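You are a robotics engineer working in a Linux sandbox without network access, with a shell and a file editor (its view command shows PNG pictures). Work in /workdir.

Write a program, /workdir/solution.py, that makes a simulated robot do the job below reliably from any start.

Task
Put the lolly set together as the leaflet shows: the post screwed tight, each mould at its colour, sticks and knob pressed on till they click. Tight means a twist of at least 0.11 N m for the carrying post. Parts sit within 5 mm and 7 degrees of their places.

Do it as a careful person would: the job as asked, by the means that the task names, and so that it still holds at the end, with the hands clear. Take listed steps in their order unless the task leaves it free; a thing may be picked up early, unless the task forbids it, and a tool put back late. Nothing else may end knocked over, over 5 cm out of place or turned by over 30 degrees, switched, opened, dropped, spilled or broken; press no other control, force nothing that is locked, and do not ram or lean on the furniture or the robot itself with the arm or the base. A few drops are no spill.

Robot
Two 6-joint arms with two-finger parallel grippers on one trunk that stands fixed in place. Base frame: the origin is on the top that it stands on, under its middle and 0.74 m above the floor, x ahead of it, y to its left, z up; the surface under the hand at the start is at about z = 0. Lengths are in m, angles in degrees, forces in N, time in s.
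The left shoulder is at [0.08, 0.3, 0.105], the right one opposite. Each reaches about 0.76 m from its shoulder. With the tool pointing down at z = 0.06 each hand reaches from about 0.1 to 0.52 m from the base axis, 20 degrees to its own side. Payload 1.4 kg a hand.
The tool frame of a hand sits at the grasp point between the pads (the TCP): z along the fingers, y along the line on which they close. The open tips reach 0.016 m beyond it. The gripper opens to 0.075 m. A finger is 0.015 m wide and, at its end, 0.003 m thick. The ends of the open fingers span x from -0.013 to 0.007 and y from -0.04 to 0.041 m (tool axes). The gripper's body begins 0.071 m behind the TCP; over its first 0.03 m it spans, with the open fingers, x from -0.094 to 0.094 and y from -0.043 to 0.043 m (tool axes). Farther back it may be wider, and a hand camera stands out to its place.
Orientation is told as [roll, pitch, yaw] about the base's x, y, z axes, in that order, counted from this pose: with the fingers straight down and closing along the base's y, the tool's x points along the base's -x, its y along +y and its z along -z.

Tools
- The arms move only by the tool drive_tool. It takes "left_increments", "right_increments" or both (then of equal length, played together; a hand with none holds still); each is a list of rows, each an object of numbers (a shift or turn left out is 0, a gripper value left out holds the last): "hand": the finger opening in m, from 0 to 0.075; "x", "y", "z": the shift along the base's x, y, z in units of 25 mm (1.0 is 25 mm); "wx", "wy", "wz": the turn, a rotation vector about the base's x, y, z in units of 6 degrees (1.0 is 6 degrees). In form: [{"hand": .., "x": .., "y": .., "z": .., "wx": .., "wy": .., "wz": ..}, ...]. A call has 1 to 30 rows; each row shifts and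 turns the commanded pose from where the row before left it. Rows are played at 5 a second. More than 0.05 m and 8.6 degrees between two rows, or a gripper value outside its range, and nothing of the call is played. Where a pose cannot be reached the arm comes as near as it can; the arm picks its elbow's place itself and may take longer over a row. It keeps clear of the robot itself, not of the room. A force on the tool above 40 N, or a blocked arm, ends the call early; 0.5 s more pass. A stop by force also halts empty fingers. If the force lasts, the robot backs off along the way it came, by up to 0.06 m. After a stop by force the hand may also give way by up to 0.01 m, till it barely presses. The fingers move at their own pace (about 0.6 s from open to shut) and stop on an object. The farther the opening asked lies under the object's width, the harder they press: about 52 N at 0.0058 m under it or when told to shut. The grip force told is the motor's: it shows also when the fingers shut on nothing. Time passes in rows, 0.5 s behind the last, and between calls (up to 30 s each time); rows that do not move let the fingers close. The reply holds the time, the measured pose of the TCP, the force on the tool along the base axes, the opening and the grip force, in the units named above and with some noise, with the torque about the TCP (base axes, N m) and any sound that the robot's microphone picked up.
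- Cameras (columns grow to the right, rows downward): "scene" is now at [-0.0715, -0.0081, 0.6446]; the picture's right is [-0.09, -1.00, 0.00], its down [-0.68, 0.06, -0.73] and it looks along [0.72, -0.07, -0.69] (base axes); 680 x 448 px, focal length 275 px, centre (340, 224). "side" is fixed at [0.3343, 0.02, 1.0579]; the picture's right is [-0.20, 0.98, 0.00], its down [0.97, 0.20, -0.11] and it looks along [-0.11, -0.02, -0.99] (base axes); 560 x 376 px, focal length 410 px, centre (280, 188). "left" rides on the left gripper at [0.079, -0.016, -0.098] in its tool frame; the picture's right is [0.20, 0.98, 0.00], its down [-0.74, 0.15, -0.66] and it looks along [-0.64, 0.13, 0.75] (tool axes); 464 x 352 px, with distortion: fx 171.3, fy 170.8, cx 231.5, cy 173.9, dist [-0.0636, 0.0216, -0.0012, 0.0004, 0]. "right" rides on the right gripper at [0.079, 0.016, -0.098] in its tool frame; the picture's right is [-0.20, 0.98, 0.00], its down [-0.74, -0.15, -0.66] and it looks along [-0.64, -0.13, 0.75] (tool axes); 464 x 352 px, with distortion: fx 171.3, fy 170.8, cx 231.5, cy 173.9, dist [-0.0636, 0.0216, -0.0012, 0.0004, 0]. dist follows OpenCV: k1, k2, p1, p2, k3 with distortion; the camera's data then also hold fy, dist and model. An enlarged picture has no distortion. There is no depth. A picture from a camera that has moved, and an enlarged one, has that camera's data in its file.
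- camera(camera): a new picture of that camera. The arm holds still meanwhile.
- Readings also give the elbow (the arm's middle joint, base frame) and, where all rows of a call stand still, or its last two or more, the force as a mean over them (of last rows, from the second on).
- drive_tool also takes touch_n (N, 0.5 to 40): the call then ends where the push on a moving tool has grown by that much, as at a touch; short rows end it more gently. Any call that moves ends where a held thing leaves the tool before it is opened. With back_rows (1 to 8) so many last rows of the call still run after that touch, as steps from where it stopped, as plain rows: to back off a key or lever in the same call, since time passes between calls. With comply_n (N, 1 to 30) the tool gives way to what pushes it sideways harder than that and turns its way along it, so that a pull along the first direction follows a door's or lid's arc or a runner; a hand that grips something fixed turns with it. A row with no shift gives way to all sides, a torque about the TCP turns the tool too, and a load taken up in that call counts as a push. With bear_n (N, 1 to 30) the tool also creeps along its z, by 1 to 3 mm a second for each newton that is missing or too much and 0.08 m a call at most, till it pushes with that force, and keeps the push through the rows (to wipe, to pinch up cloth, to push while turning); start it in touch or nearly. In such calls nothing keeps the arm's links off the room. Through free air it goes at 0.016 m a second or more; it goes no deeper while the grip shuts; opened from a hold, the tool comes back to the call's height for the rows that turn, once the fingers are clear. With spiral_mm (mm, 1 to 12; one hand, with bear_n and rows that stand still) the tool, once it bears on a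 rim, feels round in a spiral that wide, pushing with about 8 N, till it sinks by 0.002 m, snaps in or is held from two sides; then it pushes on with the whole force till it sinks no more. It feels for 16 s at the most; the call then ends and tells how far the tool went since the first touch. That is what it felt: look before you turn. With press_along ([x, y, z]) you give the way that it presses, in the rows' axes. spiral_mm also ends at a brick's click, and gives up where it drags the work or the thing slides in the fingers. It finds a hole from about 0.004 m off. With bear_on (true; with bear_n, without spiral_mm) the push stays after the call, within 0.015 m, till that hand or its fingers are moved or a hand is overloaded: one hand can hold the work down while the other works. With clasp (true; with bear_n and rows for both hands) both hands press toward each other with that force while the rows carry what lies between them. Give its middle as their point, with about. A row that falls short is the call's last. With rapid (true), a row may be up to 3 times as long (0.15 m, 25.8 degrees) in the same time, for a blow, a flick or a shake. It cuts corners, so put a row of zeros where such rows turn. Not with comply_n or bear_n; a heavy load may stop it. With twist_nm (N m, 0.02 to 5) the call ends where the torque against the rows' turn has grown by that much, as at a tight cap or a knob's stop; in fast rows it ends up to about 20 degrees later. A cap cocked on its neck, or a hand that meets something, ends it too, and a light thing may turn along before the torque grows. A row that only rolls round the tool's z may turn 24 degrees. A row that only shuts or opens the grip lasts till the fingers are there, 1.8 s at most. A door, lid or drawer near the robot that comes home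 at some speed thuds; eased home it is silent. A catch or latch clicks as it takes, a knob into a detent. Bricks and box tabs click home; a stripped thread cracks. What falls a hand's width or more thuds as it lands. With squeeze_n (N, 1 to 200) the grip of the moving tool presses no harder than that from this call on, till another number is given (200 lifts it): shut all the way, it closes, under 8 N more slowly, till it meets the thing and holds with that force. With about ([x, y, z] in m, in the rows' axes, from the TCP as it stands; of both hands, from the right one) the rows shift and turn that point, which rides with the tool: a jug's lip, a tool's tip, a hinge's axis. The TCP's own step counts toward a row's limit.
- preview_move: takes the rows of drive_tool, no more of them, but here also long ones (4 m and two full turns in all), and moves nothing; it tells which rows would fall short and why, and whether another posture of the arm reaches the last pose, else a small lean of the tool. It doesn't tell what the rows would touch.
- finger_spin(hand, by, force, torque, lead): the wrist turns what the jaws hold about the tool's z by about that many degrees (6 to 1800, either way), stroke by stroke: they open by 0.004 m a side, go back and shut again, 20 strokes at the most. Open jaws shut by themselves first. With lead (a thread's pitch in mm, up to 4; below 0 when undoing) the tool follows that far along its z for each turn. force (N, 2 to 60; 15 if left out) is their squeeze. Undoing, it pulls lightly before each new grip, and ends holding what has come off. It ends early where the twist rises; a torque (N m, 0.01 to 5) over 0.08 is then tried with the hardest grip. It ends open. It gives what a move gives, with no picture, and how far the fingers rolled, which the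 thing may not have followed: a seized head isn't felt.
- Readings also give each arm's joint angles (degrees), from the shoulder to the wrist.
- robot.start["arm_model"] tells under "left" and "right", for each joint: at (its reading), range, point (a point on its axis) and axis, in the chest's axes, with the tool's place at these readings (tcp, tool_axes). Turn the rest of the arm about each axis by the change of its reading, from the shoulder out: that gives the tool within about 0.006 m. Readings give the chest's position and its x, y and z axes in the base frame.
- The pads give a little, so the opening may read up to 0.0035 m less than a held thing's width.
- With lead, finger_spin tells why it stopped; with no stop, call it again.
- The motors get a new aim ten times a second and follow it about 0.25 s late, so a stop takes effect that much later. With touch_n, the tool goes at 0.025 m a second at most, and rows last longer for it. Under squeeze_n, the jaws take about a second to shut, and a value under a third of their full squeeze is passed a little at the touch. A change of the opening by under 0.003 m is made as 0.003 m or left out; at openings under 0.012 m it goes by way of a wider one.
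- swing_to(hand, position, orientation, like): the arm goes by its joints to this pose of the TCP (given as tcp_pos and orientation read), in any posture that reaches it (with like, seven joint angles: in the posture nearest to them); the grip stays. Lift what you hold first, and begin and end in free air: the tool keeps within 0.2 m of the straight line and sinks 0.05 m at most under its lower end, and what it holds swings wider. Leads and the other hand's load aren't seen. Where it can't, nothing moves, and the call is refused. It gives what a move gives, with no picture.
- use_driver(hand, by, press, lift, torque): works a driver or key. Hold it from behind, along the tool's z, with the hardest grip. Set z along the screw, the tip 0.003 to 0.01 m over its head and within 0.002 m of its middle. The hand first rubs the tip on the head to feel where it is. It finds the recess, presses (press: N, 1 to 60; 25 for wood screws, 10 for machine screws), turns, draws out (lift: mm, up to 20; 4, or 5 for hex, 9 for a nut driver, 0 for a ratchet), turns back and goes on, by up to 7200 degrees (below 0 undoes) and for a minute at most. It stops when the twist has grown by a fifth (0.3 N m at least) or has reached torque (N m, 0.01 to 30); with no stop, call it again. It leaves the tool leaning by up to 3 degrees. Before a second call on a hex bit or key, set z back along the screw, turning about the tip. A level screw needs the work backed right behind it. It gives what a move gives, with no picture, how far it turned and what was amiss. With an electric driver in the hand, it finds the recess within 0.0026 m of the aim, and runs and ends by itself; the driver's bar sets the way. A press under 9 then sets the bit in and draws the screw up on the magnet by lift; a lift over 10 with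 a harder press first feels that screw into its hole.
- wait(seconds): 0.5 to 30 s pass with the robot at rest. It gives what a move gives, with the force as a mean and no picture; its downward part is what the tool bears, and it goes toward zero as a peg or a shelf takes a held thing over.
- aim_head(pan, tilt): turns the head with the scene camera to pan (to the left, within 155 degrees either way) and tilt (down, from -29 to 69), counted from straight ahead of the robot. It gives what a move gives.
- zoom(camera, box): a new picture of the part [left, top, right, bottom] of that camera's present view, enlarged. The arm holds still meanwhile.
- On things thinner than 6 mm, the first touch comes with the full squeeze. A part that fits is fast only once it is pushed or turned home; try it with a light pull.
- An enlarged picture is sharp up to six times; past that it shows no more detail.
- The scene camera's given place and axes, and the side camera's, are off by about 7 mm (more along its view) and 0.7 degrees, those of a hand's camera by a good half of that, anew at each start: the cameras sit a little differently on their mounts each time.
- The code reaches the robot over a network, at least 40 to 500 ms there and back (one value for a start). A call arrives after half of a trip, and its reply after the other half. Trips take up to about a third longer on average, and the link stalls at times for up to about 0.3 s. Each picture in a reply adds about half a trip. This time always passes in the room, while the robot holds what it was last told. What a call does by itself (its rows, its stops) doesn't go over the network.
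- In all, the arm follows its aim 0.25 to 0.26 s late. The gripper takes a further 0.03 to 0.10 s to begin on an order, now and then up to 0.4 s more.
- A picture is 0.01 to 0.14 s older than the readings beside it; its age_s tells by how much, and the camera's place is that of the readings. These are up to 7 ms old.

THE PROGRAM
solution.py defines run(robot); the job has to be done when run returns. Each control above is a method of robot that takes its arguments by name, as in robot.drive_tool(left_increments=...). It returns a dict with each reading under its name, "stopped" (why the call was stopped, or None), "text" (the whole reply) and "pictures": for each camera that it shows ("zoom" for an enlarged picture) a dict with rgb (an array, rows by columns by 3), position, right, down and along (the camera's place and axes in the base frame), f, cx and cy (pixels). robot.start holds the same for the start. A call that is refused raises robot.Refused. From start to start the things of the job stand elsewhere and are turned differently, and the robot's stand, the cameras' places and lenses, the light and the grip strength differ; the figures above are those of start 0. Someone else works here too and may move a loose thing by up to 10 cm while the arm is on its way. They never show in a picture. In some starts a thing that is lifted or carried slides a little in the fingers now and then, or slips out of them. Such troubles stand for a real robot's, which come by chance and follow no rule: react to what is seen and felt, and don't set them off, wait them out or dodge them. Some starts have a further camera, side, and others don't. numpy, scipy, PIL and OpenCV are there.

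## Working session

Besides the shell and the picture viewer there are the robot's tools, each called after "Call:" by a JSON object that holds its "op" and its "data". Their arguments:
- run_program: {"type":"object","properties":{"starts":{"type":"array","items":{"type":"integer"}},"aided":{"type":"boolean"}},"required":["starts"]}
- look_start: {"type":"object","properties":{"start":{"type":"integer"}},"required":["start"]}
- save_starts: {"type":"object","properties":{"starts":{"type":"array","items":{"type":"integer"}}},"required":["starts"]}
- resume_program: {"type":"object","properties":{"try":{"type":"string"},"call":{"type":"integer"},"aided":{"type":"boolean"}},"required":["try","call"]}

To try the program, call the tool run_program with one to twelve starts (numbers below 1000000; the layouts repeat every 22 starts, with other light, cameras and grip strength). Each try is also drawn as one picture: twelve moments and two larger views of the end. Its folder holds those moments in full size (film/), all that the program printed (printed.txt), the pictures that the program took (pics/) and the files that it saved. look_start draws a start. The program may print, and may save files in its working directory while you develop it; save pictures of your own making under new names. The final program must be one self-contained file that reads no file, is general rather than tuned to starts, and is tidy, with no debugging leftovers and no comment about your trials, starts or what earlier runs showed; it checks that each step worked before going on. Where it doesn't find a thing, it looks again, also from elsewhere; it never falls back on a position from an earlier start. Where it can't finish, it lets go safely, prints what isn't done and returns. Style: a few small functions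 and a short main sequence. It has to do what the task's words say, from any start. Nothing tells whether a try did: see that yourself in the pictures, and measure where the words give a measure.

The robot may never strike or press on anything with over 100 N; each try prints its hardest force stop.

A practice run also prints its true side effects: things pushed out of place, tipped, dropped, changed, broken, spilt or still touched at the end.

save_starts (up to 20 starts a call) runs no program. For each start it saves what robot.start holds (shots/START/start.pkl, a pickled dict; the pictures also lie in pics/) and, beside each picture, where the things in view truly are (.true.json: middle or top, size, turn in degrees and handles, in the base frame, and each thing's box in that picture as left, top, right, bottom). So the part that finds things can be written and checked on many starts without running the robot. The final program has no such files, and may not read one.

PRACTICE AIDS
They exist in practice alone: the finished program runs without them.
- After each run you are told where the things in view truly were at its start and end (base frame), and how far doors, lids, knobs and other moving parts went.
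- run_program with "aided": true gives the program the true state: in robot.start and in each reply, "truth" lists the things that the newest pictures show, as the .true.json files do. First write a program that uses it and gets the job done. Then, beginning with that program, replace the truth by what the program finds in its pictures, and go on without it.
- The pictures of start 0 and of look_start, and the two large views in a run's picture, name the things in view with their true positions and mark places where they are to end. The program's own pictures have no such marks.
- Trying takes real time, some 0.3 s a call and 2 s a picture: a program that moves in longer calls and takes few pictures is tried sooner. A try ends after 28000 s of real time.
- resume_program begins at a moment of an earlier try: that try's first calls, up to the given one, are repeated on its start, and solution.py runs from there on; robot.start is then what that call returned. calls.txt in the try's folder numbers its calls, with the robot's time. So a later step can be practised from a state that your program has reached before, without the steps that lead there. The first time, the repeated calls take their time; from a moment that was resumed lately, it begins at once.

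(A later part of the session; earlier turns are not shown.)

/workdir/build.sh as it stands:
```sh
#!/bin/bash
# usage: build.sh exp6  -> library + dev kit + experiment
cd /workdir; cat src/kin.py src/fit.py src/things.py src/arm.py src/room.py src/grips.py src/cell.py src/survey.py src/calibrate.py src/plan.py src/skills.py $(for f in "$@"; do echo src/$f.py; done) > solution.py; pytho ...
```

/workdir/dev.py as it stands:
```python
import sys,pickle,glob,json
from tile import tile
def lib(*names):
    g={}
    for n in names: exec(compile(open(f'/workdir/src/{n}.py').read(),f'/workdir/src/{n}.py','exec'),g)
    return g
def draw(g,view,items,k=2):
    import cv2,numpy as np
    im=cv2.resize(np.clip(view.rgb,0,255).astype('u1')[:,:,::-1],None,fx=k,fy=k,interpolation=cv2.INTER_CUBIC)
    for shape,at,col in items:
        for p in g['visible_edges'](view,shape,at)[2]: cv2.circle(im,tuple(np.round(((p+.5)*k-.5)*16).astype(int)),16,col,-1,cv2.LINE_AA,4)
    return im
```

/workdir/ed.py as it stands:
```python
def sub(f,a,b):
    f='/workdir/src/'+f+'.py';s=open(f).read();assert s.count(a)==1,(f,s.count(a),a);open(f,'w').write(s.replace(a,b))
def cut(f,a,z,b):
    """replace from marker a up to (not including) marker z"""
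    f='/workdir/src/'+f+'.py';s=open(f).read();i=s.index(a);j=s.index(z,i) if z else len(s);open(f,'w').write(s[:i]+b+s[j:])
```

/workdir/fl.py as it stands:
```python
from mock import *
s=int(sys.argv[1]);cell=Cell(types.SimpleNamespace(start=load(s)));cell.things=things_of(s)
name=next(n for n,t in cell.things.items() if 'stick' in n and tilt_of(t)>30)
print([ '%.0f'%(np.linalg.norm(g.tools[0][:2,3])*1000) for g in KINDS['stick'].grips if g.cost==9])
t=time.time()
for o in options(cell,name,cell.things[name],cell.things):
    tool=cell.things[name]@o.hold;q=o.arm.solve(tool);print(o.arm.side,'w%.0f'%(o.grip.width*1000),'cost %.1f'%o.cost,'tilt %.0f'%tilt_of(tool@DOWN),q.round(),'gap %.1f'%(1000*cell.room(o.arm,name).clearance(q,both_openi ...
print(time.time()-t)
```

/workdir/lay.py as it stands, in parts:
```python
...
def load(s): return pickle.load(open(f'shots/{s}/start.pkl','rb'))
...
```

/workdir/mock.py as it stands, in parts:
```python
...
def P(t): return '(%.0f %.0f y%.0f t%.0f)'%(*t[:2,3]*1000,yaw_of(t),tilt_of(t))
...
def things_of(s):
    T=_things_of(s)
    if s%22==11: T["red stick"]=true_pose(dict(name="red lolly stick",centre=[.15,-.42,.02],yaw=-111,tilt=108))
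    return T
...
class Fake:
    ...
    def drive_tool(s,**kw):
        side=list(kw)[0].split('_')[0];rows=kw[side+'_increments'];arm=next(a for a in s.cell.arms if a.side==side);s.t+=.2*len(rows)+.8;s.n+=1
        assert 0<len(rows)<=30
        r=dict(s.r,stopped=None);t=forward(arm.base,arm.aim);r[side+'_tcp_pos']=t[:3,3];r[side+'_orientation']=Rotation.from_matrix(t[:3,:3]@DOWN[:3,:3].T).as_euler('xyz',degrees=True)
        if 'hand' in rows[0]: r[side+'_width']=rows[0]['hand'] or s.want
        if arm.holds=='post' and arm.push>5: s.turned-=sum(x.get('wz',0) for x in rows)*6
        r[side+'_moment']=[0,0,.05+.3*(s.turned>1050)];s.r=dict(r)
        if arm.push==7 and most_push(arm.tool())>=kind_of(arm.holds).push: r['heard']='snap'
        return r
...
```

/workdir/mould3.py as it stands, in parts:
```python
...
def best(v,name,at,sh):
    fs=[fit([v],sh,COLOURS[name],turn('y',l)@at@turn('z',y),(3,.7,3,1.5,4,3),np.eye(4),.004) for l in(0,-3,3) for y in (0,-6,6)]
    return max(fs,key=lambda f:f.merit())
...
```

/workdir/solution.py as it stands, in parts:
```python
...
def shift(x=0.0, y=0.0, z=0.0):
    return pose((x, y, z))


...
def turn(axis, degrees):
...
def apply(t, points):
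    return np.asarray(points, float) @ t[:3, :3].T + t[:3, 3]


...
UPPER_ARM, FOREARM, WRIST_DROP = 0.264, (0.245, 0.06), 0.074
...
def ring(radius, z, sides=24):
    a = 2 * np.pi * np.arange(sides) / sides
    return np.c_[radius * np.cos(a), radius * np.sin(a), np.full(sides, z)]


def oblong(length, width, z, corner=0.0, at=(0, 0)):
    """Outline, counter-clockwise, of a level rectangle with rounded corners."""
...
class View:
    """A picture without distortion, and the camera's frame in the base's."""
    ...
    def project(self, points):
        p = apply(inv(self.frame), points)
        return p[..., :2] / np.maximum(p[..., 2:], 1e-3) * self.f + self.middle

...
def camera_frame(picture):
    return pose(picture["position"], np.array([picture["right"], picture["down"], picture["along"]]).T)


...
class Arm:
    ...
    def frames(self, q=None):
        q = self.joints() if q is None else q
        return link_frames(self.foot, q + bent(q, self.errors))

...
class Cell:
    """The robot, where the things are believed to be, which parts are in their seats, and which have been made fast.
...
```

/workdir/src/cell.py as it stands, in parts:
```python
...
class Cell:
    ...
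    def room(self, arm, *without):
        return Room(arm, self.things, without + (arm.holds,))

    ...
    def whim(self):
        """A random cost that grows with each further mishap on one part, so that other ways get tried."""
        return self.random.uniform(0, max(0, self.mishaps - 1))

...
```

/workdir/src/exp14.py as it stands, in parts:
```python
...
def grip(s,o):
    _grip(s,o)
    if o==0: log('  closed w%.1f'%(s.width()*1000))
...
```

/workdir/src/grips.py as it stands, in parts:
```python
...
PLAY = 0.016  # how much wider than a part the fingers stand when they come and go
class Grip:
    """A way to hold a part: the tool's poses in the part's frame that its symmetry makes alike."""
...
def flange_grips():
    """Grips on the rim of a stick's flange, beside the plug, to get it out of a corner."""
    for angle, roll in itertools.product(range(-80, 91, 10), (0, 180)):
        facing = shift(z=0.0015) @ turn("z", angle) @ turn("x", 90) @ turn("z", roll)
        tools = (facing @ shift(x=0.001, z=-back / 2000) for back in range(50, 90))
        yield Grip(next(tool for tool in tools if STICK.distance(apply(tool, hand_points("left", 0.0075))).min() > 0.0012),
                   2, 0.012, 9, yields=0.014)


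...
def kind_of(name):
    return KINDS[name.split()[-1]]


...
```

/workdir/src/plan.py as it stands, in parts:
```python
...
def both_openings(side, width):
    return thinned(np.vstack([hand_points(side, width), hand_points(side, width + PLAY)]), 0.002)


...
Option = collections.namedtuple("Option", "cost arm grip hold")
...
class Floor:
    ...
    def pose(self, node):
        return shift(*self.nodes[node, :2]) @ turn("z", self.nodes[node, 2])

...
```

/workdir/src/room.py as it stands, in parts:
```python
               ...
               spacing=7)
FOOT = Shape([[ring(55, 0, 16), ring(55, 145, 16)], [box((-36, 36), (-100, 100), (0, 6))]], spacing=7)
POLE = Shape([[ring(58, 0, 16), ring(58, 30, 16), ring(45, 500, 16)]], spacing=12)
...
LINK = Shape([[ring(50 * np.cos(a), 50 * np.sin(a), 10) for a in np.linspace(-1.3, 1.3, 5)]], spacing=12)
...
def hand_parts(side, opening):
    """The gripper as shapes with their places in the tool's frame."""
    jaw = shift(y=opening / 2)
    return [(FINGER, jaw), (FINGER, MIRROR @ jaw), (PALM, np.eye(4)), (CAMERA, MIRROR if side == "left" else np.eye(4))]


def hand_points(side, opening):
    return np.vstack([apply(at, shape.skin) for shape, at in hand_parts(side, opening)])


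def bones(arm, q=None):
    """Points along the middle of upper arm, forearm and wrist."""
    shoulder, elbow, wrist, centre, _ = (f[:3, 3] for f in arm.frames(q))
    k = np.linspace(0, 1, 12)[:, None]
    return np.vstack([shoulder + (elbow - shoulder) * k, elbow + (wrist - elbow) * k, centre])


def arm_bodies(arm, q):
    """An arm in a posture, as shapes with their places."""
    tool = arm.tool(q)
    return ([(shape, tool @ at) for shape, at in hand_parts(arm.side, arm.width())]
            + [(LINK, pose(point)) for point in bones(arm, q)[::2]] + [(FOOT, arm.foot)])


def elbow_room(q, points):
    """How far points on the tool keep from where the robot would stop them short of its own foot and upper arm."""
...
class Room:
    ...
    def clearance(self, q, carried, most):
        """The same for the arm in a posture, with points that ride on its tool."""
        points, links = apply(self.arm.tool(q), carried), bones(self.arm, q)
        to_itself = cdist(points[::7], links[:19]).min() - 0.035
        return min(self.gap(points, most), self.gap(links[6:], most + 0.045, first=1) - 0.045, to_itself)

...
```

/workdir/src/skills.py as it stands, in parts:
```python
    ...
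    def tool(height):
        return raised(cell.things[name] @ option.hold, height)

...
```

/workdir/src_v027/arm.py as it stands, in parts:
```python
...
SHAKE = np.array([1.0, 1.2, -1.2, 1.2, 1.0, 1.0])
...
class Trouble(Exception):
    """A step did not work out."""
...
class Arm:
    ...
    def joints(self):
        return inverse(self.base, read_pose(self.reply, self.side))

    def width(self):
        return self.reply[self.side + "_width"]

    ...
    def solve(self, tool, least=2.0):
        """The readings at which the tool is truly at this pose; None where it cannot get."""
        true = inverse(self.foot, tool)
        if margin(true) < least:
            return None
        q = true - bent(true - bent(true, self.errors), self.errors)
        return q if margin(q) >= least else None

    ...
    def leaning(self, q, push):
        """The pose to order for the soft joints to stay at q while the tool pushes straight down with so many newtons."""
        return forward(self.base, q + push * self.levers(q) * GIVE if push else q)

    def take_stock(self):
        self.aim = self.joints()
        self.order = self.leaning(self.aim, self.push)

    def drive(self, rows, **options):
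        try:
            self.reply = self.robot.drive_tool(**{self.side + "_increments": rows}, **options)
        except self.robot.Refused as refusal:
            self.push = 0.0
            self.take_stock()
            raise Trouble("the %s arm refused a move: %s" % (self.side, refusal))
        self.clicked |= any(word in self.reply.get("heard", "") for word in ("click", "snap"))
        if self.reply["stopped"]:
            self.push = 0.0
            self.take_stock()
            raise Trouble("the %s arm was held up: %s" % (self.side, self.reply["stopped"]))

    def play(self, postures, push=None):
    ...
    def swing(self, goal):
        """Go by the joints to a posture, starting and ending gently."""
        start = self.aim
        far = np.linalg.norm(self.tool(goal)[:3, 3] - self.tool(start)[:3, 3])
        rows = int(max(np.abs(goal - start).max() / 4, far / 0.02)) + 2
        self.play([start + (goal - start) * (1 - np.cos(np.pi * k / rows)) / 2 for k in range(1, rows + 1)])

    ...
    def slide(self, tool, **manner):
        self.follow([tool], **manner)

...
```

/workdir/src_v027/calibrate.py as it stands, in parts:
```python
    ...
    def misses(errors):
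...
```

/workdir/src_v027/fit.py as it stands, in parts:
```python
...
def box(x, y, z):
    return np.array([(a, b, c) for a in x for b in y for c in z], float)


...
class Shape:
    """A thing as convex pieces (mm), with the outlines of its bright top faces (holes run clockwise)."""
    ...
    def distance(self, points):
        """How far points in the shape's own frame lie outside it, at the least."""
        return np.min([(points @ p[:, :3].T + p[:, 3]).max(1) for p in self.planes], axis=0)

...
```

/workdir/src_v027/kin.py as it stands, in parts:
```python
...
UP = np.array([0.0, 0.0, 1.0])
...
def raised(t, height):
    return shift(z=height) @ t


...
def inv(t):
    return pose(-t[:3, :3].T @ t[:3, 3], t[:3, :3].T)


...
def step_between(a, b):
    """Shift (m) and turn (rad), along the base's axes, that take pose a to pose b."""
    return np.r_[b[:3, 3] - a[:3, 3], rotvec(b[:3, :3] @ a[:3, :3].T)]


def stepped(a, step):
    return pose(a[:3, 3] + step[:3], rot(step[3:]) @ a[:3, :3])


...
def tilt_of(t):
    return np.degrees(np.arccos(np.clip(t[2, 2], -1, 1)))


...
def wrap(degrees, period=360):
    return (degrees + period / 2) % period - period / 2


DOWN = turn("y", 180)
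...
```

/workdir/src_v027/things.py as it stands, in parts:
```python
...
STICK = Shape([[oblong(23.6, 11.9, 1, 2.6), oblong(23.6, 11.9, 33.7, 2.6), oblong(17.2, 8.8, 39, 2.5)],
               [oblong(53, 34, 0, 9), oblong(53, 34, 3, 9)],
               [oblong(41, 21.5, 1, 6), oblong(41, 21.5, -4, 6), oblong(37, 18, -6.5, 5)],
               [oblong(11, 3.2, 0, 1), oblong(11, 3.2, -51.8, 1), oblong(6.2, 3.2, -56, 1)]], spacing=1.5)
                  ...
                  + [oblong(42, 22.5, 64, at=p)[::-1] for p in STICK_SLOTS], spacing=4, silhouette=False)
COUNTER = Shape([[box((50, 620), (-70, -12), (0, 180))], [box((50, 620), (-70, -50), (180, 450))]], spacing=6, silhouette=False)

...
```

View /tmp/a.jpg

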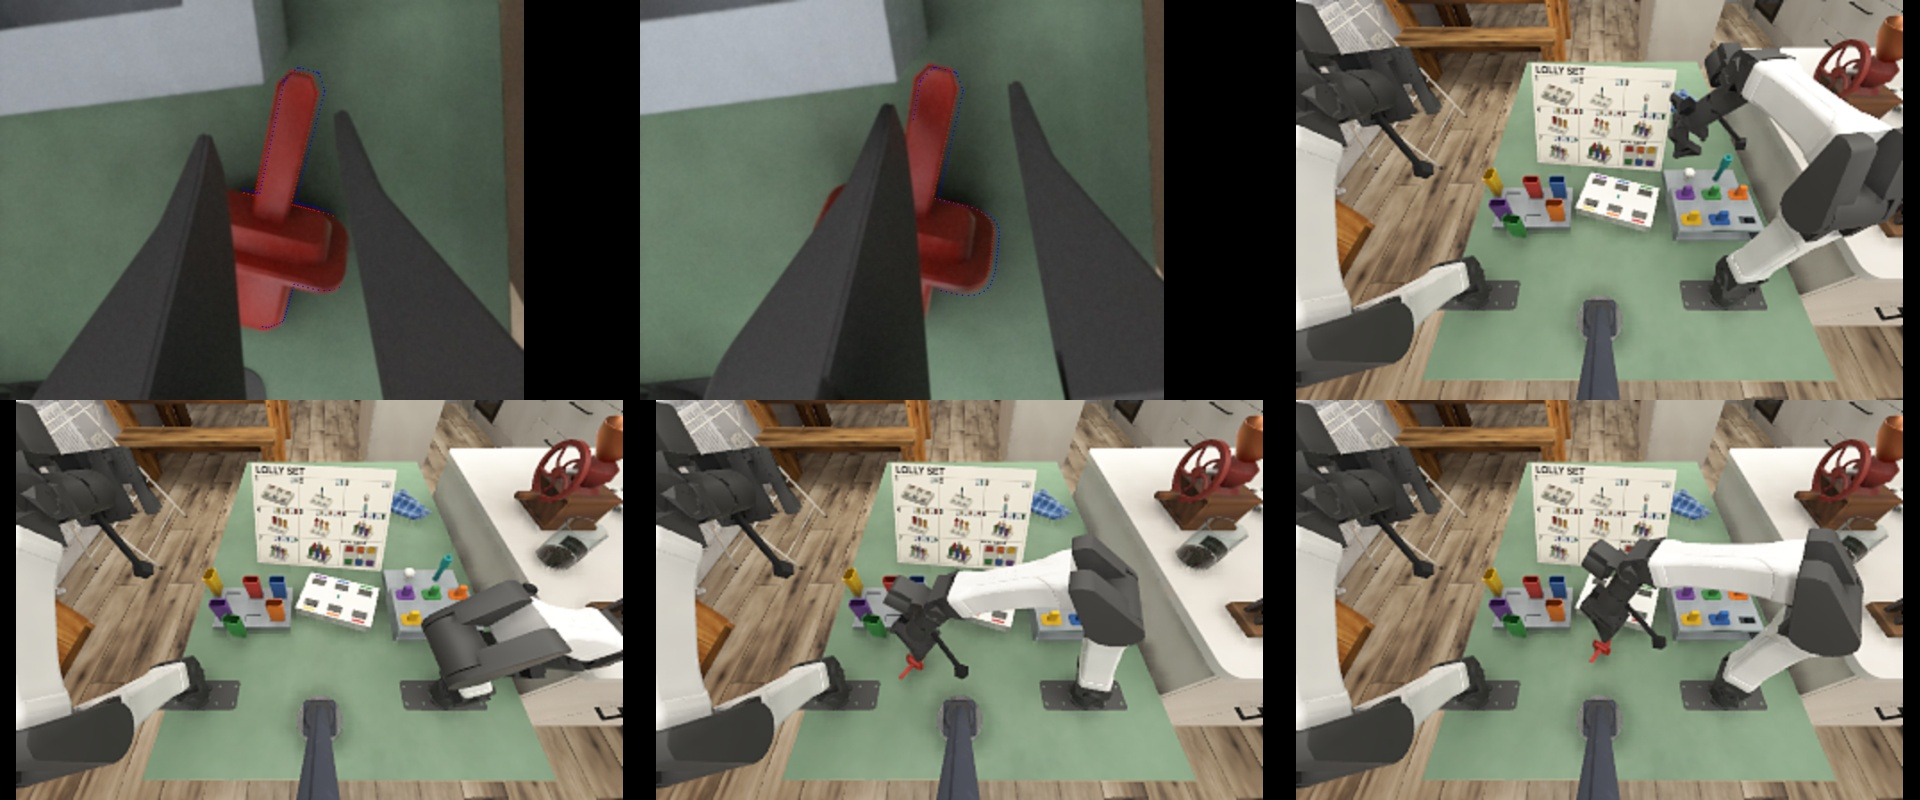

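```bash
cd /workdir; cat > t6.py <<'E'
from replay import *
from solution import *
from lay import load
ims=[]
for s,cam,side in ((0,'side','right'),(13,'side','left'),(0,'scene','left'),(4,'scene','right'),(19,'side','right'),(9,'side','left')):
    st=load(s);cell=Cell(types.SimpleNamespace(start=st)) if 0 else None
    import types;cell=Cell(types.SimpleNamespace(start=st));arm=cell.arms[side=='right']
    p=st['pictures'][cam];v=View(p,camera_frame(p));fr=arm.frames();k=6
    m=fr[2]@shift(z=-WRIST_DROP);c=v.project(m[:3,3]).astype(int);r=int(.17*v.f/np.linalg.norm(m[:3,3]-v.frame[:3,3]));k=230/r
    im=cv2.warpAffine(np.ascontiguousarray((255*(p['rgb'][:,:,::-1]/255.)**.6).astype('u1')),np.array([[k,0,230-k*c[0]],[0,k,230-k*c[1]]]),(460,460),flags=cv2.INTER_CUBIC)
    def line(pts,col,closed=True): cv2.polylines(im,[((v.project(pts)-c)*k+230).round().astype('i4')],closed,col,1,cv2.LINE_AA)
    for x in (.035,.09): line(apply(m@turn('y',90),ring(.03,x)),(0,0,255))
    line(np.array([f[:3,3] for f in fr]),(0,255,0),False)
    for y in (-.035,.035): line(apply(fr[2]@turn('x',90),ring(.03,y)),(255,0,0))
    for z in (-.096,-.17): line(apply(fr[4],ring(.029,z,12)-(.044,0,0)),(0,255,255))
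    line(apply(fr[4],oblong(.107,.086,-.096,at=(-.0435,0))),(0,255,255))
    ims.append(im)
cv2.imwrite('/tmp/a.jpg',np.vstack([np.hstack(ims[:3]),np.hstack(ims[3:])]))
E
python t6.py
```

```text
(no output)
```

View /tmp/a.jpg

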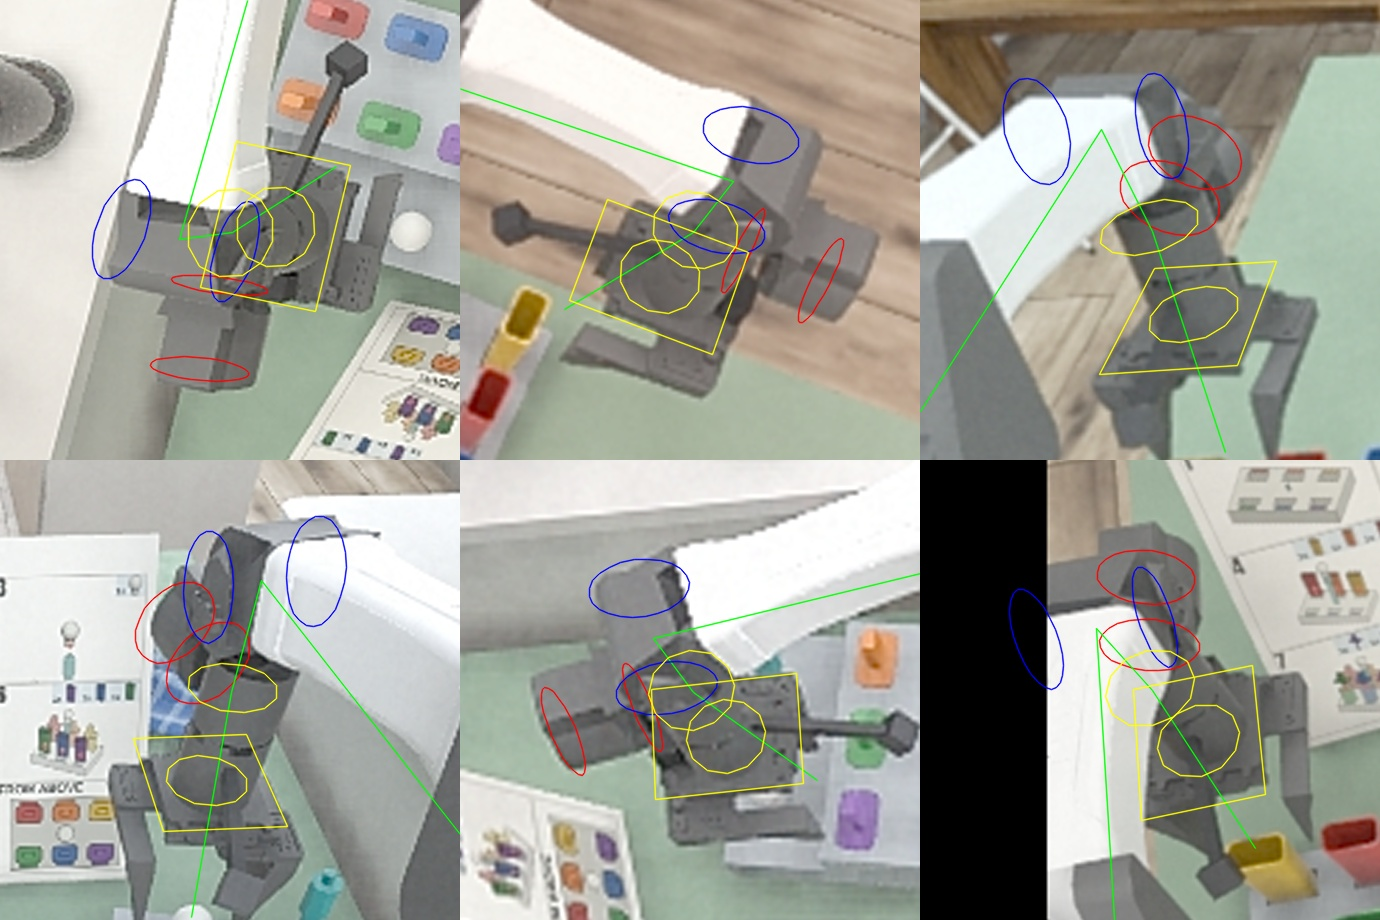

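```bash
cd /workdir; python - <<'E'
import re,glob,numpy as np
F=[]
for f in glob.glob('runs/027_*/log.txt'):
    ctx=''
    for l in open(f):
        if ' > ' in l: ctx=l.split('> ')[1].split()[0]
        m=re.search(r'slid . z\S+ \[(.*?)\|(.*?)\] F\[(.*?)\].*push 0$',l)
        if m and ctx in('TAKE','LOWER','LET_GO','LIFT_OUT'):
            F.append((np.linalg.norm(np.array(m[3].split(),float)),np.linalg.norm(np.array(m[1].split(),float))+.87*np.linalg.norm(np.array(m[2].split(),float)),ctx,f[5:16],l[:14]))
print(len(F),np.percentile([f[0] for f in F],[50,90,99,100]),np.percentile([f[1] for f in F],[50,90,99,100]))
for f in sorted(F)[-8:]: print(f)
E
cat ed.py
```

```text
1393 [1.3190906  2.66195374 4.42013061 5.97662112] [ 1.98985589  4.80654998  7.69863658 12.98189961]
(np.float64(4.817675788178362), np.float64(4.896260245248378), 'LIFT_OUT', '027_start49', '1097.6 #507   ')
(np.float64(4.868264577855234), np.float64(6.192383844298769), 'LIFT_OUT', '027_start55', '2953.8 #1332  ')
(np.float64(5.3935146240647205), np.float64(1.2184816949367914), 'TAKE', '027_start55', '3566.4 #1611  ')
(np.float64(5.394441583704471), np.float64(2.8474935820860345), 'TAKE', '027_start49', '1087.7 #503   ')
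(np.float64(5.42125446737192), np.float64(1.8255241926493329), 'TAKE', '027_start55', '4959.6 #2231  ')
(np.float64(5.453439281774392), np.float64(1.911127659054739), 'LIFT_OUT', '027_start58', '1170.7 #546   ')
(np.float64(5.7043842787806645), np.float64(2.5381596611990735), 'TAKE', '027_start55', '3333.7 #1505  ')
(np.float64(5.976621118993575), np.float64(1.7751532314927703), 'LOWER', '027_start43', '1038.7 #487   ')
def sub(f,a,b):
    f='/workdir/src/'+f+'.py';s=open(f).read();assert s.count(a)==1,(f,s.count(a),a);open(f,'w').write(s.replace(a,b))
def cut(f,a,z,b):
    """replace from marker a up to (not including) marker z"""
    f='/workdir/src/'+f+'.py';s=open(f).read();i=s.index(a);j=s.index(z,i) if z else len(s);open(f,'w').write(s[:i]+b+s[j:])
```

```bash
cd /workdir; cp -r src src_v028; cat > p33.py <<'E'
from ed import *
sub('room','''    """Points along the middle of upper arm, forearm and wrist."""
    shoulder, elbow, wrist, centre, _ = (f[:3, 3] for f in arm.frames(q))
    k = np.linspace(0, 1, 12)[:, None]
    return np.vstack([shoulder + (elbow - shoulder) * k, elbow + (wrist - elbow) * k, centre])
''','''    """Points along the middle of upper arm, forearm and wrist, and in the motor that stands out from the wrist."""
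    frames, k = arm.frames(q), np.linspace(0, 1, 12)[:, None]
    shoulder, elbow, wrist, centre, _ = (frame[:3, 3] for frame in frames)
    return np.vstack([shoulder + (elbow - shoulder) * k, elbow + (wrist - elbow) * k, centre, centre + 0.062 * frames[2][:3, 0]])
''')
sub('room','''[(LINK, pose(point)) for point in bones(arm, q)[::2]]''','''[(LINK, pose(point)) for point in bones(arm, q)[1::2]]''')
sub('things','''COUNTER = Shape([[box((50, 620), (-70, -12), (0, 180))], [box((50, 620), (-70, -50), (180, 450))]], spacing=6, silhouette=False)''',
'''COUNTER = Shape([[box((50, 620), (-70, -12), (0, 125))], [box((50, 620), (-70, 3), (125, 165))],
                 [box((50, 620), (-70, -50), (165, 450))]], spacing=6, silhouette=False)''')
sub('grips','yields=0.014','yields=0.011')
sub('arm','''        if self.reply["stopped"]:
            self.push = 0.0
            self.take_stock()
            raise Trouble("the %s arm was held up: %s" % (self.side, self.reply["stopped"]))
''','''        if self.reply["stopped"] or "leant on" in self.reply["text"]:
            self.push = 0.0
            self.take_stock() if self.reply["stopped"] else None
            raise Trouble("the %s arm was held up: %s" % (self.side, self.reply["stopped"] or "it touched something"))
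''')
E
grep -n "take_stock\|\.order\|\.aim\b" src/{arm,room,grips,cell,survey,calibrate,plan,skills,main}.py | cut -c1-150
```

```text
src/arm.py:55:        self.take_stock()
src/arm.py:56:        self.mount = inv(self.order) @ camera_frame(self.lens)
src/arm.py:105:    def take_stock(self):
src/arm.py:106:        self.aim = self.joints()
src/arm.py:107:        self.order = self.leaning(self.aim, self.push)
src/arm.py:114:            self.take_stock()
src/arm.py:119:            self.take_stock()
src/arm.py:126:        for self.aim, self.push in zip(postures, pushes):
src/arm.py:127:            step = step_between(self.order, self.leaning(self.aim, self.push))
src/arm.py:131:            self.order = stepped(self.order, step)
src/arm.py:137:        start = self.aim
src/arm.py:145:        for start, end in zip([self.tool(self.aim)] + tools, tools):
src/arm.py:172:            self.take_stock()
src/room.py:93:        ends = [(q, self.clearance(q, carried, wanted)) for q in (arm.aim, goal)]
src/room.py:94:        if self.passable(arm.aim, goal, carried, ends, wanted):
src/room.py:96:        trees = [[[arm.aim]], [[goal]]]
src/cell.py:91:    if np.abs(arm.other.aim - arm.other.park).max() > 3:
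src/cell.py:107:    if np.abs(arm.aim - arm.park).max() > 3:
src/skills.py:73:    tool, lift = arm.tool(arm.aim), cell.lift_of(arm.holds)
src/skills.py:222:    axis, tool, angle, twists = pose(cell.things["post"][:3, 3]), arm.tool(arm.aim), 0, [0]
src/skills.py:236:        arm.play([arm.aim] * 3, push=0)
src/skills.py:276:        cell.place("stand", flat(arm.tool(arm.aim) @ inv(handle)))
src/skills.py:291:        handle = inv(poses[0]) @ arm.tool(arm.aim)
src/main.py:15:    if np.abs(arm.aim - arm.park).max() <= 3 and not arm.holds:
```

```bash
cd /workdir; python - <<'E'
s=open('p33.py').read();s=s[:s.index("sub('arm'")]
s+='''
cut('arm','    def drive(self','    def swing(',"""    def drive(self, rows):
        try:
            self.reply = self.robot.drive_tool(**{self.side + "_increments": rows})
            hitch = self.reply["stopped"]
        except self.robot.Refused as refusal:
            hitch = refusal
        self.clicked |= any(word in self.reply.pop("heard", "") for word in ("click", "snap"))
        if not hitch and "out of reach" in self.reply["text"]:
            hitch = self.miss(self.tool(self.aim)) > 0.012 and "it fell short"
            self.take_stock()
        if hitch:
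            self.push = 0.0
            self.take_stock()
            raise Trouble("the %s arm was held up: %s" % (self.side, hitch))
        if "leant on" in self.reply["text"]:
            self.aim = self.joints()
            raise Trouble("the %s arm has brushed against something" % self.side)

    def play(self, postures, push=None):
        \\"\\"\\"Run through joint postures, one a row, while the downward push changes to a new value, or through several.\\"\\"\\"
        steps, order, stages = [], self.order, np.r_[self.push, self.push if push is None else push]
        pushes = np.interp(np.linspace(0, len(stages) - 1, len(postures) + 1)[1:], range(len(stages)), stages)
        for self.aim, self.push in zip(postures, pushes):
            step = step_between(order, self.leaning(self.aim, self.push))
            parts = int(max(np.linalg.norm(step[:3]) / 0.045, np.linalg.norm(step[3:]) / 0.14)) + 1
            steps += [step / parts] * parts
            order = stepped(order, step)
        for first in range(0, len(steps), 30):
            self.order = functools.reduce(stepped, steps[first:first + 30], self.order)
            self.drive([dict(zip(("x", "y", "z", "wx", "wy", "wz"), (step / ROW_UNITS).tolist()))
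                        for step in steps[first:first + 30]])

""")
sub('arm','SHAKE = ','ROW_UNITS = np.repeat([0.025, np.radians(6)], 3)\\nSHAKE = ')
cut('arm','        for _ in range(4):\\n            self.play([goal','    def grip(',"""        for count in range(4):
            self.play([goal + SHAKE * size * (-1) ** k for k, size in enumerate(np.r_[np.linspace(1, 0.2, 10), 0])])
            miss, force = self.miss(tool), np.linalg.norm(self.reply[self.side + "_wrist_force"])
            if miss > 0.012 and count or miss > 0.004 and force > 12:
                raise Trouble("the %s arm does not get where it should" % self.side)
            self.take_stock()
            if miss < within:
                return

""")
sub('kin','def wrap(','def alike(a, b, within):\\n    """Whether two poses differ by less than so many metres within a hand\\'s breadth of their origins."""\\n    return np.abs(a - b)[:3].dot((0.05, 0.05, 0.05, 1)).max() < within\\n\\n\\ndef wrap(')
sub('plan',"""all(np.abs(at - been)[:3].dot((0.05, 0.05, 0.05, 1)).max() > 0.01 for been in cell.stops[name][-3:])""","""not any(alike(at, been, 0.01) for been in cell.stops[name][-3:])""")
sub('plan',"""                found += [Option(grip.cost + best[0] + cell.whim(), arm, grip, best[1])] if best else []
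""","""                if best:
                    found.append(Option(grip.cost + best[0] + cell.whim() + cell.wariness(at @ best[1]), arm, grip, best[1]))
""")
sub('cell',"""    def doubt(self""",\'\'\'    def wariness(self, tool):
        """The added cost of a pose that is like those at which taking a part has failed."""
        return 3 * sum(alike(tool, miss, 0.02) for miss in self.misses)

    def doubt(self\'\'\')
sub('cell',"self.tries, self.mishaps, self.random = collections.Counter(), 0, np.random.default_rng(0)","self.tries, self.misses, self.mishaps, self.random = collections.Counter(), [], 0, np.random.default_rng(0)")
sub('skills',"""    arm.slide(tool(lift), shake=1)
    arm.slide(tool(0), shake=0.8)
""","""    arm.slide(tool(lift), shake=1)
    arm.slide(tool(0), shake=0.8)
""")
sub('skills',"""    arm.grip(min(arm.width(), grip.width + PLAY))
""","""    cell.misses.append(tool(0))
    arm.grip(min(arm.width(), grip.width + PLAY))
""")
sub('skills',"""    arm.holds, arm.span = name, round""","""    cell.misses.pop()
    arm.holds, arm.span = name, round""")
'''
open('p33.py','w').write(s)
E
python p33.py; grep -n "drive(" src/{arm,skills,main,cell,calibrate,survey}.py; sed -i "s/r=dict(s.r,stopped=None)/r=dict(s.r,stopped=None,text='',**{side+'_wrist_force':[0,0,0]})/" mock.py; ./build.sh main; for l in 3 11 5 13; do echo L$l; python fl.py $l | tail -n +2 | head -7; done
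```

```text
src/arm.py:110:    def drive(self, rows):
src/arm.py:139:            self.drive([dict(zip(("x", "y", "z", "wx", "wy", "wz"), (step / ROW_UNITS).tolist()))
src/arm.py:189:            self.drive([{"hand": opening}] + [{}] * 2)
L3
4.66434645652771
L11
right w11 cost 7.0 tilt 28 [-60. -30. 146.  50. -25. -61.] gap 8.9
right w11 cost 7.2 tilt 28 [-59. -32. 148.  47. -22. -51.] gap 6.9
right w11 cost 7.7 tilt 38 [-70. -37. 152.  46. -34. -59.] gap 5.2
right w11 cost 8.4 tilt 38 [-66. -40. 156.  39. -29. -46.] gap 4.6
right w11 cost 9.9 tilt 38 [-67. -42. 154.  43. -30. -48.] gap 10.9
right w11 cost 11.1 tilt 28 [-58. -35. 149.  45. -19. -41.] gap 4.7
0.787773847579956
L5
right w11 cost 5.6 tilt 28 [-59. -32. 149.  45. -22. -52.] gap 4.0
right w11 cost 7.1 tilt 28 [-60. -33. 148.  48. -22. -52.] gap 9.5
right w11 cost 8.0 tilt 38 [-67. -41. 156.  41. -30. -48.] gap 7.0
right w11 cost 8.0 tilt 38 [-71. -37. 152.  48. -34. -61.] gap 5.1
right w11 cost 10.1 tilt 38 [-68. -42. 154.  45. -31. -50.] gap 11.6
right w11 cost 11.0 tilt 28 [-58. -36. 150.  46. -19. -43.] gap 6.9
0.7207880020141602
L13
right w11 cost 6.7 tilt 28 [-61. -30. 147.  50. -24. -60.] gap 8.9
right w11 cost 7.2 tilt 28 [-59. -33. 148.  47. -22. -50.] gap 7.3
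right w11 cost 7.6 tilt 38 [-70. -38. 153.  47. -33. -59.] gap 4.4
right w11 cost 7.9 tilt 18 [-51. -24. 142.  53. -15. -60.] gap 4.8
0.8166534900665283
```

```bash
cd /workdir; cat > t3.py <<'E'
from mock import *
np.set_printoptions(precision=0,suppress=True,linewidth=200)
s=3;cell=Cell(types.SimpleNamespace(start=load(s)));cell.things=things_of(s);arm=cell.arms[1]
name='red stick';at=cell.things[name];at=raised(at,max(0,-apply(at,STICK.corners)[:,2].min()));kind=kind_of(name);room=cell.room(arm,name);print(P(at),at[2,3],P(cell.things['tall rack']),cell.things['counter'][1,3])
R=[]
for gi,grip in enumerate(kind.grips):
  for hold in grip.tools:
    if (at@hold)[2,2]>-.3: continue
    for turn_ in range(-32,33,8):
      for lean in (0,-44,-36,-28,-20,-12,12,20,28,36,44):
        tool=stepped(at@hold@shift(z=.008),np.r_[0,0,0,np.radians(UP*turn_+at[:3,0]*lean)])@shift(z=-.008)
        qs=[arm.solve(raised(tool,h),0) for h in (0,.02,.04)]
        if any(q is None for q in qs): continue
        hand=both_openings('right',round(grip.width,4))
        gap=min(room.clearance(q,hand,.012) for q in qs)
        if gap<.001: continue
        own=kind.shape.distance(apply(inv(at)@tool,hand_points('left',grip.width+PLAY))).min()
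        er=min(elbow_room(q,hand[::3]) for q in qs)
        if own<.001 or er<-.004 or min(map(margin,qs))<2: continue
        R.append((np.hypot(turn_,lean),'w%.0f'%(grip.width*1000),'from',hold[:3,3]*1000,'turn',turn_,'lean',lean,'gap %.1f own %.1f elbow %.0f margin %.0f y %.2f tilt %.0f'%(gap*1000,own*1000,er*1000,min(map(margin,qs)),tool[2,1],tilt_of(tool@DOWN)),qs[0]))
for r in sorted(R,key=lambda r:r[0])[:28]: print(*r[1:])
print(len(R))
E
python t3.py
```

```text
(244 -406 y-11 t108) 0.017373355547812948 (370 -261 y-88 t0) -0.442
0
```

```bash
cd /workdir; cat > p34.py <<'E'
from ed import *
sub('room','''    """Points along the middle of upper arm, forearm and wrist, and in the motor that stands out from the wrist."""
    frames, k = arm.frames(q), np.linspace(0, 1, 12)[:, None]
    shoulder, elbow, wrist, centre, _ = (frame[:3, 3] for frame in frames)
    return np.vstack([shoulder + (elbow - shoulder) * k, elbow + (wrist - elbow) * k, centre, centre + 0.062 * frames[2][:3, 0]])
''','''    """Points along the middle of upper arm, forearm and wrist, from the frames of their joints."""
    shoulder, elbow, wrist, centre, _ = (frame[:3, 3] for frame in frames)
    k = np.linspace(0, 1, 12)[:, None]
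    return np.vstack([shoulder + (elbow - shoulder) * k, elbow + (wrist - elbow) * k, centre])
''')
sub('room','def bones(arm, q=None):','def bones(frames):')
sub('room','''    tool = arm.tool(q)
    return ([(shape, tool @ at) for shape, at in hand_parts(arm.side, arm.width())]
            + [(LINK, pose(point)) for point in bones(arm, q)[1::2]] + [(FOOT, arm.foot)])''','''    frames = arm.frames(q)
    return ([(shape, frames[-1] @ at) for shape, at in hand_parts(arm.side, arm.width())]
            + [(LINK, pose(point)) for point in bones(frames)[::2]] + [(MOTOR, frames[2]), (FOOT, arm.foot)])''')
sub('room','''        points, links = apply(self.arm.tool(q), carried), bones(self.arm, q)
        to_itself = cdist(points[::7], links[:19]).min() - 0.035
        return min(self.gap(points, most), self.gap(links[6:], most + 0.045, first=1) - 0.045, to_itself)''','''        frames = self.arm.frames(q)
        points, links = apply(frames[-1], carried), bones(frames)
        most = min(self.gap(points, most), cdist(points[::7], links[:19]).min() - 0.035)
        return min(self.gap(apply(frames[2], MOTOR.skin), most), self.gap(links[6:], most + 0.045, first=1) - 0.045)''')
sub('room','FOOT = Shape','MOTOR = Shape([[apply(turn("y", 90), ring(30, x, 12)) - UP * WRIST_DROP * 1000 for x in (35, 95)]], spacing=9)\nFOOT = Shape')
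sub('grips','''        yield Grip(next(tool for tool in tools if STICK.distance(apply(tool, hand_points("left", 0.0075))).min() > 0.0012),
                   2, 0.012, 9, yields=0.011)''','''        tool = next(tool for tool in tools if STICK.distance(apply(tool, hand_points("left", 0.0075))).min() > 0.0012)
        yield Grip(tool @ shift(z=0.0015), 2, 0.012, 9, yields=0.011)''')
E
python p34.py; python t3.py; sed -i 's/(-70, 3), (125/(-70, -4), (125/' src/things.py; python t3.py
```

```text
(244 -406 y-11 t108) 0.017373355547812948 (370 -261 y-88 t0) -0.442
0
(244 -406 y-11 t108) 0.017373355547812948 (370 -261 y-88 t0) -0.442
w12 from [-23.  26.   1.] turn 16 lean -28 gap 1.4 own 1.4 elbow 16 margin 21 y -0.17 tilt 37 [-42. -42. 154.  36. -20. -45.]
w12 from [-23.  26.   1.] turn 24 lean -36 gap 2.4 own 1.0 elbow 27 margin 20 y -0.29 tilt 36 [-37. -44. 155.  36. -15. -51.]
w12 from [-28.  22.   1.] turn 24 lean -36 gap 1.7 own 3.1 elbow 3 margin 15 y -0.29 tilt 45 [-50. -50. 160.  36. -31. -61.]
3
```

```bash
cd /workdir; cat > t5.py <<'E'
from mock import *
np.set_printoptions(precision=0,suppress=True,linewidth=200)
s=3;cell=Cell(types.SimpleNamespace(start=load(s)));cell.things=things_of(s);arm=cell.arms[1]
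name='red stick';at=cell.things[name];at=raised(at,max(0,-apply(at,STICK.corners)[:,2].min()));kind=kind_of(name)
for want,tl,sk in (((-17.59,29.38,-.47),26,36),((-23.92,27.33,-.22),37,32),((4.37,29.14,-1.38),12,21)):
  best=None
  for grip in kind.grips[-36:]:
    for hold in grip.tools:
      for turn_ in range(-24,25,8):
        for lean in (0,-28,-20,-12,12,20,28):
          tool=stepped(at@hold@shift(z=-.0015)@shift(z=.008),np.r_[0,0,0,np.radians(UP*turn_+at[:3,0]*lean)])@shift(z=-.008);h=inv(at)@tool
          q=arm.solve(tool)
          e=np.linalg.norm(h[:3,3]*1000-want)+abs(tilt_of(tool@DOWN)-tl)/5
          if q is not None and (best is None or e<best[0]): best=(e,turn_,lean,tool,q)
  e,turn_,lean,tool,q=best;print('%.1f'%e,turn_,lean,q)
  for dz in (0,.02,.04):
    t=raised(tool,dz);fr=arm.frames(arm.solve(t));parts=[apply(t@a,sh.skin) for sh,a in hand_parts('right',.028)]+[apply(fr[2],MOTOR.skin)];o=''
    for lo,hi in ((0,.125),(.125,.162),(.162,.185)):
      c=[(p[(p[:,2]>lo)&(p[:,2]<hi)],n) for p,n in zip(parts,'f f palm cam motor'.split())];c=[(p[p[:,1].argmin()],n) for p,n in c if len(p)]
      p,n=min(c,key=lambda x:x[0][1]);o+='   %s edge%+.0f z%.0f tool%s'%(n,(p[1]+.442)*1000,p[2]*1000,apply(inv(t),p)*1000)
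    print('   ',dz,o)
E
python t5.py
```

```text
0.0 24 -28 [-34. -30. 146.  42. -11. -47.]
    0    palm edge-10 z109 tool[ 10. -43. -68.]   palm edge-9 z126 tool[ 10. -43. -87.]   palm edge+10 z162 tool[-58. -43. -96.]
    0.02    f edge-5 z119 tool[ 10. -38. -57.]   palm edge-10 z129 tool[ 10. -43. -68.]   palm edge-2 z164 tool[-13. -43. -96.]
    0.04    f edge-2 z123 tool[  9. -34. -40.]   palm edge-10 z149 tool[ 10. -43. -68.]   palm edge-9 z166 tool[ 10. -43. -87.]
0.0 16 -28 [-42. -42. 154.  36. -20. -45.]
    0    palm edge-6 z99 tool[ 10. -43. -68.]   palm edge-2 z128 tool[ -1. -43. -96.]   palm edge+9 z164 tool[-63. -43. -96.]
    0.02    palm edge-6 z119 tool[ 10. -43. -68.]   palm edge-5 z126 tool[ 10. -43. -77.]   palm edge+3 z164 tool[-29. -43. -96.]
    0.04    f edge+1 z116 tool[  9. -34. -40.]   palm edge-6 z139 tool[ 10. -43. -68.]   palm edge-2 z168 tool[ -1. -43. -96.]
0.1 8 -20 [-23.  10. 115.  65.   6. -19.]
    0    palm edge-20 z93 tool[-97. -43. -66.]   motor edge-20 z158 tool[-130.  -43. -139.]   motor edge-35 z183 tool[-124.  -59. -163.]
    0.02    palm edge-20 z113 tool[-97. -43. -66.]   palm edge-19 z133 tool[-97. -43. -87.]   motor edge-26 z183 tool[-127.  -49. -144.]
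    0.04    f edge-11 z123 tool[-62. -36. -50.]   palm edge-20 z133 tool[-97. -43. -66.]   palm edge-19 z163 tool[-91. -43. -96.]
```

```bash
cd /workdir; cat > p35.py <<'E'
from ed import *
cut('things','COUNTER = ','\n\n# Hue','COUNTER = Shape([[box((50, 620), (-70, -12), (0, 170))], [box((50, 620), (-70, -50), (170, 450))]], spacing=6, silhouette=False)')
E
python p35.py; for l in 3 11 5 13; do echo L$l; python fl.py $l | tail -n +2 | head -5; done; (python mock.py 3 0 5 > /tmp/m1.txt & python mock.py 11 13 14 > /tmp/m2.txt; wait); cat /tmp/m1.txt /tmp/m2.txt | cut -c1-700
```

```text
L3
right w12 cost 11.5 tilt 37 [-42. -42. 154.  36. -20. -45.] gap 7.1
right w12 cost 15.1 tilt 39 [-47. -40. 153.  36. -24. -38.] gap 3.6
5.3616132736206055
L11
right w11 cost 6.5 tilt 38 [-68. -36. 153.  43. -33. -57.] gap 7.0
right w11 cost 6.7 tilt 38 [-70. -37. 152.  46. -34. -59.] gap 13.4
right w11 cost 6.8 tilt 38 [-70. -30. 151.  46. -36. -68.] gap 4.9
right w11 cost 7.0 tilt 28 [-60. -30. 146.  50. -25. -61.] gap 8.9
right w11 cost 7.2 tilt 38 [-71. -32. 150.  50. -36. -70.] gap 10.1
L5
right w11 cost 5.6 tilt 28 [-59. -32. 149.  45. -22. -52.] gap 4.0
right w11 cost 6.3 tilt 38 [-69. -36. 153.  44. -34. -60.] gap 10.0
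right w11 cost 7.0 tilt 38 [-71. -37. 152.  48. -34. -61.] gap 16.0
right w11 cost 7.1 tilt 28 [-60. -33. 148.  48. -22. -52.] gap 9.5
right w11 cost 8.0 tilt 38 [-67. -41. 156.  41. -30. -48.] gap 7.0
L13
right w11 cost 5.2 tilt 28 [-60. -29. 148.  47. -24. -59.] gap 4.5
right w11 cost 5.4 tilt 28 [-60. -26. 146.  50. -26. -68.] gap 4.6
right w11 cost 6.2 tilt 38 [-68. -37. 154.  43. -33. -56.] gap 7.2
right w11 cost 6.5 tilt 38 [-70. -38. 153.  47. -33. -59.] gap 13.9
right w11 cost 6.6 tilt 28 [-61. -30. 147.  50. -24. -60.] gap 10.0
3 cpu 77s sim 2878s calls 945 pp:r45 pp:l25 kk:r45 kk:l30 kk:l30 
   The knob is all the way down under the full push, though no click was heard. |(316 5 y42 t0) kk:l40 kk:l30 ym:l35 om:l50 rm:l35 |(236 45 y154 t0) kk:r40 ys:r20 ys:r20 ys:r20 
   The yellow stick is all the way down under the full push, though no click was heard. os:r55 os:r45 os:r45 
   The orange stick is all the way down under the full push, though no click was heard. rs:r102 via(144 -127 y30 t108) rs:r80 rs:r20 rs:r20 
   The red stick is all the way down under the full push, though no click was heard. pm:l35 bm:l45 gm:l30 |(276 25 y-33 t0) kk:r40 kk:l40 ps:r20 ps:r20 ps:r20 
   The purple stick is all the way down under the full push, though no click was heard. bs:r60 bs:r45 bs:r45 
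   The blue stick is all the way down under the full push, though no click was heard. gs:r20 gs:r20 gs:r20 
   The green stick is all the way down under the full push, though no click was heard. 
   The lolly set is put together.
0 cpu 62s sim 2955s calls 975 pp:r35 pp:l25 kk:r35 kk:l30 kk:l30 
   The knob is all the way down under the full push, though no click was heard. |(220 -30 y32 t0) kk:l40 kk:l30 ym:l45 om:l50 rm:l20 |(230 50 y152 t0) kk:r35 kk:l30 ys:r100 via(148 -120 y90 t108) ys:r70 ys:r20 ys:r20 
   The yellow stick is all the way down under the full push, though no click was heard. os:r55 os:r45 os:r45 
   The orange stick is all the way down under the full push, though no click was heard. rs:r20 rs:r20 rs:r20 
   The red stick is all the way down under the full push, though no click was heard. |(270 -30 y-148 t0) kk:l40 pm:l35 bm:l50 gm:l35 |(330 -20 y-43 t0) kk:l40 ps:r20 ps:r20 ps:r20 
   The purple stick is all the way down under the full push, though no click was heard. bs:l75 bs:r45 bs:r45 
   The blue stick is all the way down under the full push, though no click was heard. gs:r20 gs:r20 gs:r20 
   The green stick is all the way down under the full push, though no click was heard. 
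   The lolly set is put together.
5 cpu 69s sim 2949s calls 963 pp:r20 pp:r20 kk:r25 kk:r25 kk:r25 
   The knob is all the way down under the full push, though no click was heard. ym:l35 om:l40 rm:l30 |(386 -66 y109 t0) kk:r40 kk:r30 ys:l50 ys:r25 ys:r25 
   The yellow stick is all the way down under the full push, though no click was heard. os:r45 os:r45 os:r45 
   The orange stick is all the way down under the full push, though no click was heard. rs:r82 via(212 -120 y-90 t108) rs:r80 rs:r20 rs:r20 
   The red stick is all the way down under the full push, though no click was heard. |(226 -36 y-19 t0) kk:l40 kk:l30 pm:l20 bm:r50 gm:l10 ps:r20 ps:r20 ps:r20 
   The purple stick is all the way down under the full push, though no click was heard. bs:r10 via(315 -241 y-90 t0) bs:r45 bs:r45 bs:r45 
   The blue stick is all the way down under the full push, though no click was heard. gs:r20 gs:r20 gs:r20 
   The green stick is all the way down under the full push, though no click was heard. 
   The lolly set is put together.
11 cpu 62s sim 2827s calls 927 pp:r20 pp:r20 kk:r25 kk:r25 kk:r25 
   The knob is all the way down under the full push, though no click was heard. ym:l30 om:l45 rm:l20 |(378 -55 y103 t0) kk:r35 ys:l50 ys:r25 ys:r25 
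   The yellow stick is all the way down under the full push, though no click was heard. os:r45 os:r45 os:r45 
   The orange stick is all the way down under the full push, though no click was heard. rs:r71 via(184 -47 y30 t108) rs:r75 rs:r20 rs:r20 
   The red stick is all the way down under the full push, though no click was heard. |(248 -35 y-175 t0) kk:r40 pm:l0 bm:l50 gm:l20 |(348 -55 y-62 t0) kk:l40 ps:r20 ps:r20 ps:r20 
   The purple stick is all the way down under the full push, though no click was heard. bs:l75 bs:r45 bs:r45 
   The blue stick is all the way down under the full push, though no click was heard. gs:r25 gs:r25 gs:r25 
   The green stick is all the way down under the full push, though no click was heard. 
   The lolly set is put together.
13 cpu 71s sim 2924s calls 956 pp:r20 pp:r20 kk:r25 kk:r25 kk:r25 
   The knob is all the way down under the full push, though no click was heard. |(215 -46 y43 t0) kk:r35 ym:l35 om:l50 rm:l20 |(195 14 y178 t0) kk:l40 kk:l30 ys:r20 ys:r20 ys:r20 
   The yellow stick is all the way down under the full push, though no click was heard. os:r45 os:r45 os:r45 
   The orange stick is all the way down under the full push, though no click was heard. rs:r70 via(413 -44 y-60 t108) rs:l80 rs:l25 rs:l25 
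   The red stick is all the way down under the full push, though no click was heard. |(235 -46 y-152 t0) kk:r30 pm:l15 bm:l50 gm:l30 |(335 -36 y-32 t0) kk:r40 kk:r30 ps:r20 ps:r20 ps:r20 
   The purple stick is all the way down under the full push, though no click was heard. bs:l75 bs:r45 bs:r45 
   The blue stick is all the way down under the full push, though no click was heard. gs:r20 gs:r20 gs:r20 
   The green stick is all the way down under the full push, though no click was heard. 
   The lolly set is put together.
14 cpu 61s sim 2883s calls 952 pp:r45 pp:r25 kk:r35 kk:r30 kk:r30 
   The knob is all the way down under the full push, though no click was heard. |(335 3 y42 t0) kk:l40 kk:l35 ym:l35 om:l50 rm:l35 |(255 -7 y148 t0) kk:r40 ys:l110 via(176 193 y-30 t108) ys:l75 ys:r20 ys:r20 
   The yellow stick is all the way down under the full push, though no click was heard. os:r55 os:r45 os:r45 
   The orange stick is all the way down under the full push, though no click was heard. rs:r20 rs:r20 rs:r20 
   The red stick is all the way down under the full push, though no click was heard. pm:l5 bm:l50 gm:l20 |(305 33 y-25 t0) kk:r40 kk:r35 ps:r25 ps:r25 ps:r25 
   The purple stick is all the way down under the full push, though no click was heard. bs:r60 bs:r45 bs:r45 
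   The blue stick is all the way down under the full push, though no click was heard. gs:r20 gs:r20 gs:r20 
   The green stick is all the way down under the full push, though no click was heard. 
   The lolly set is put together.
```

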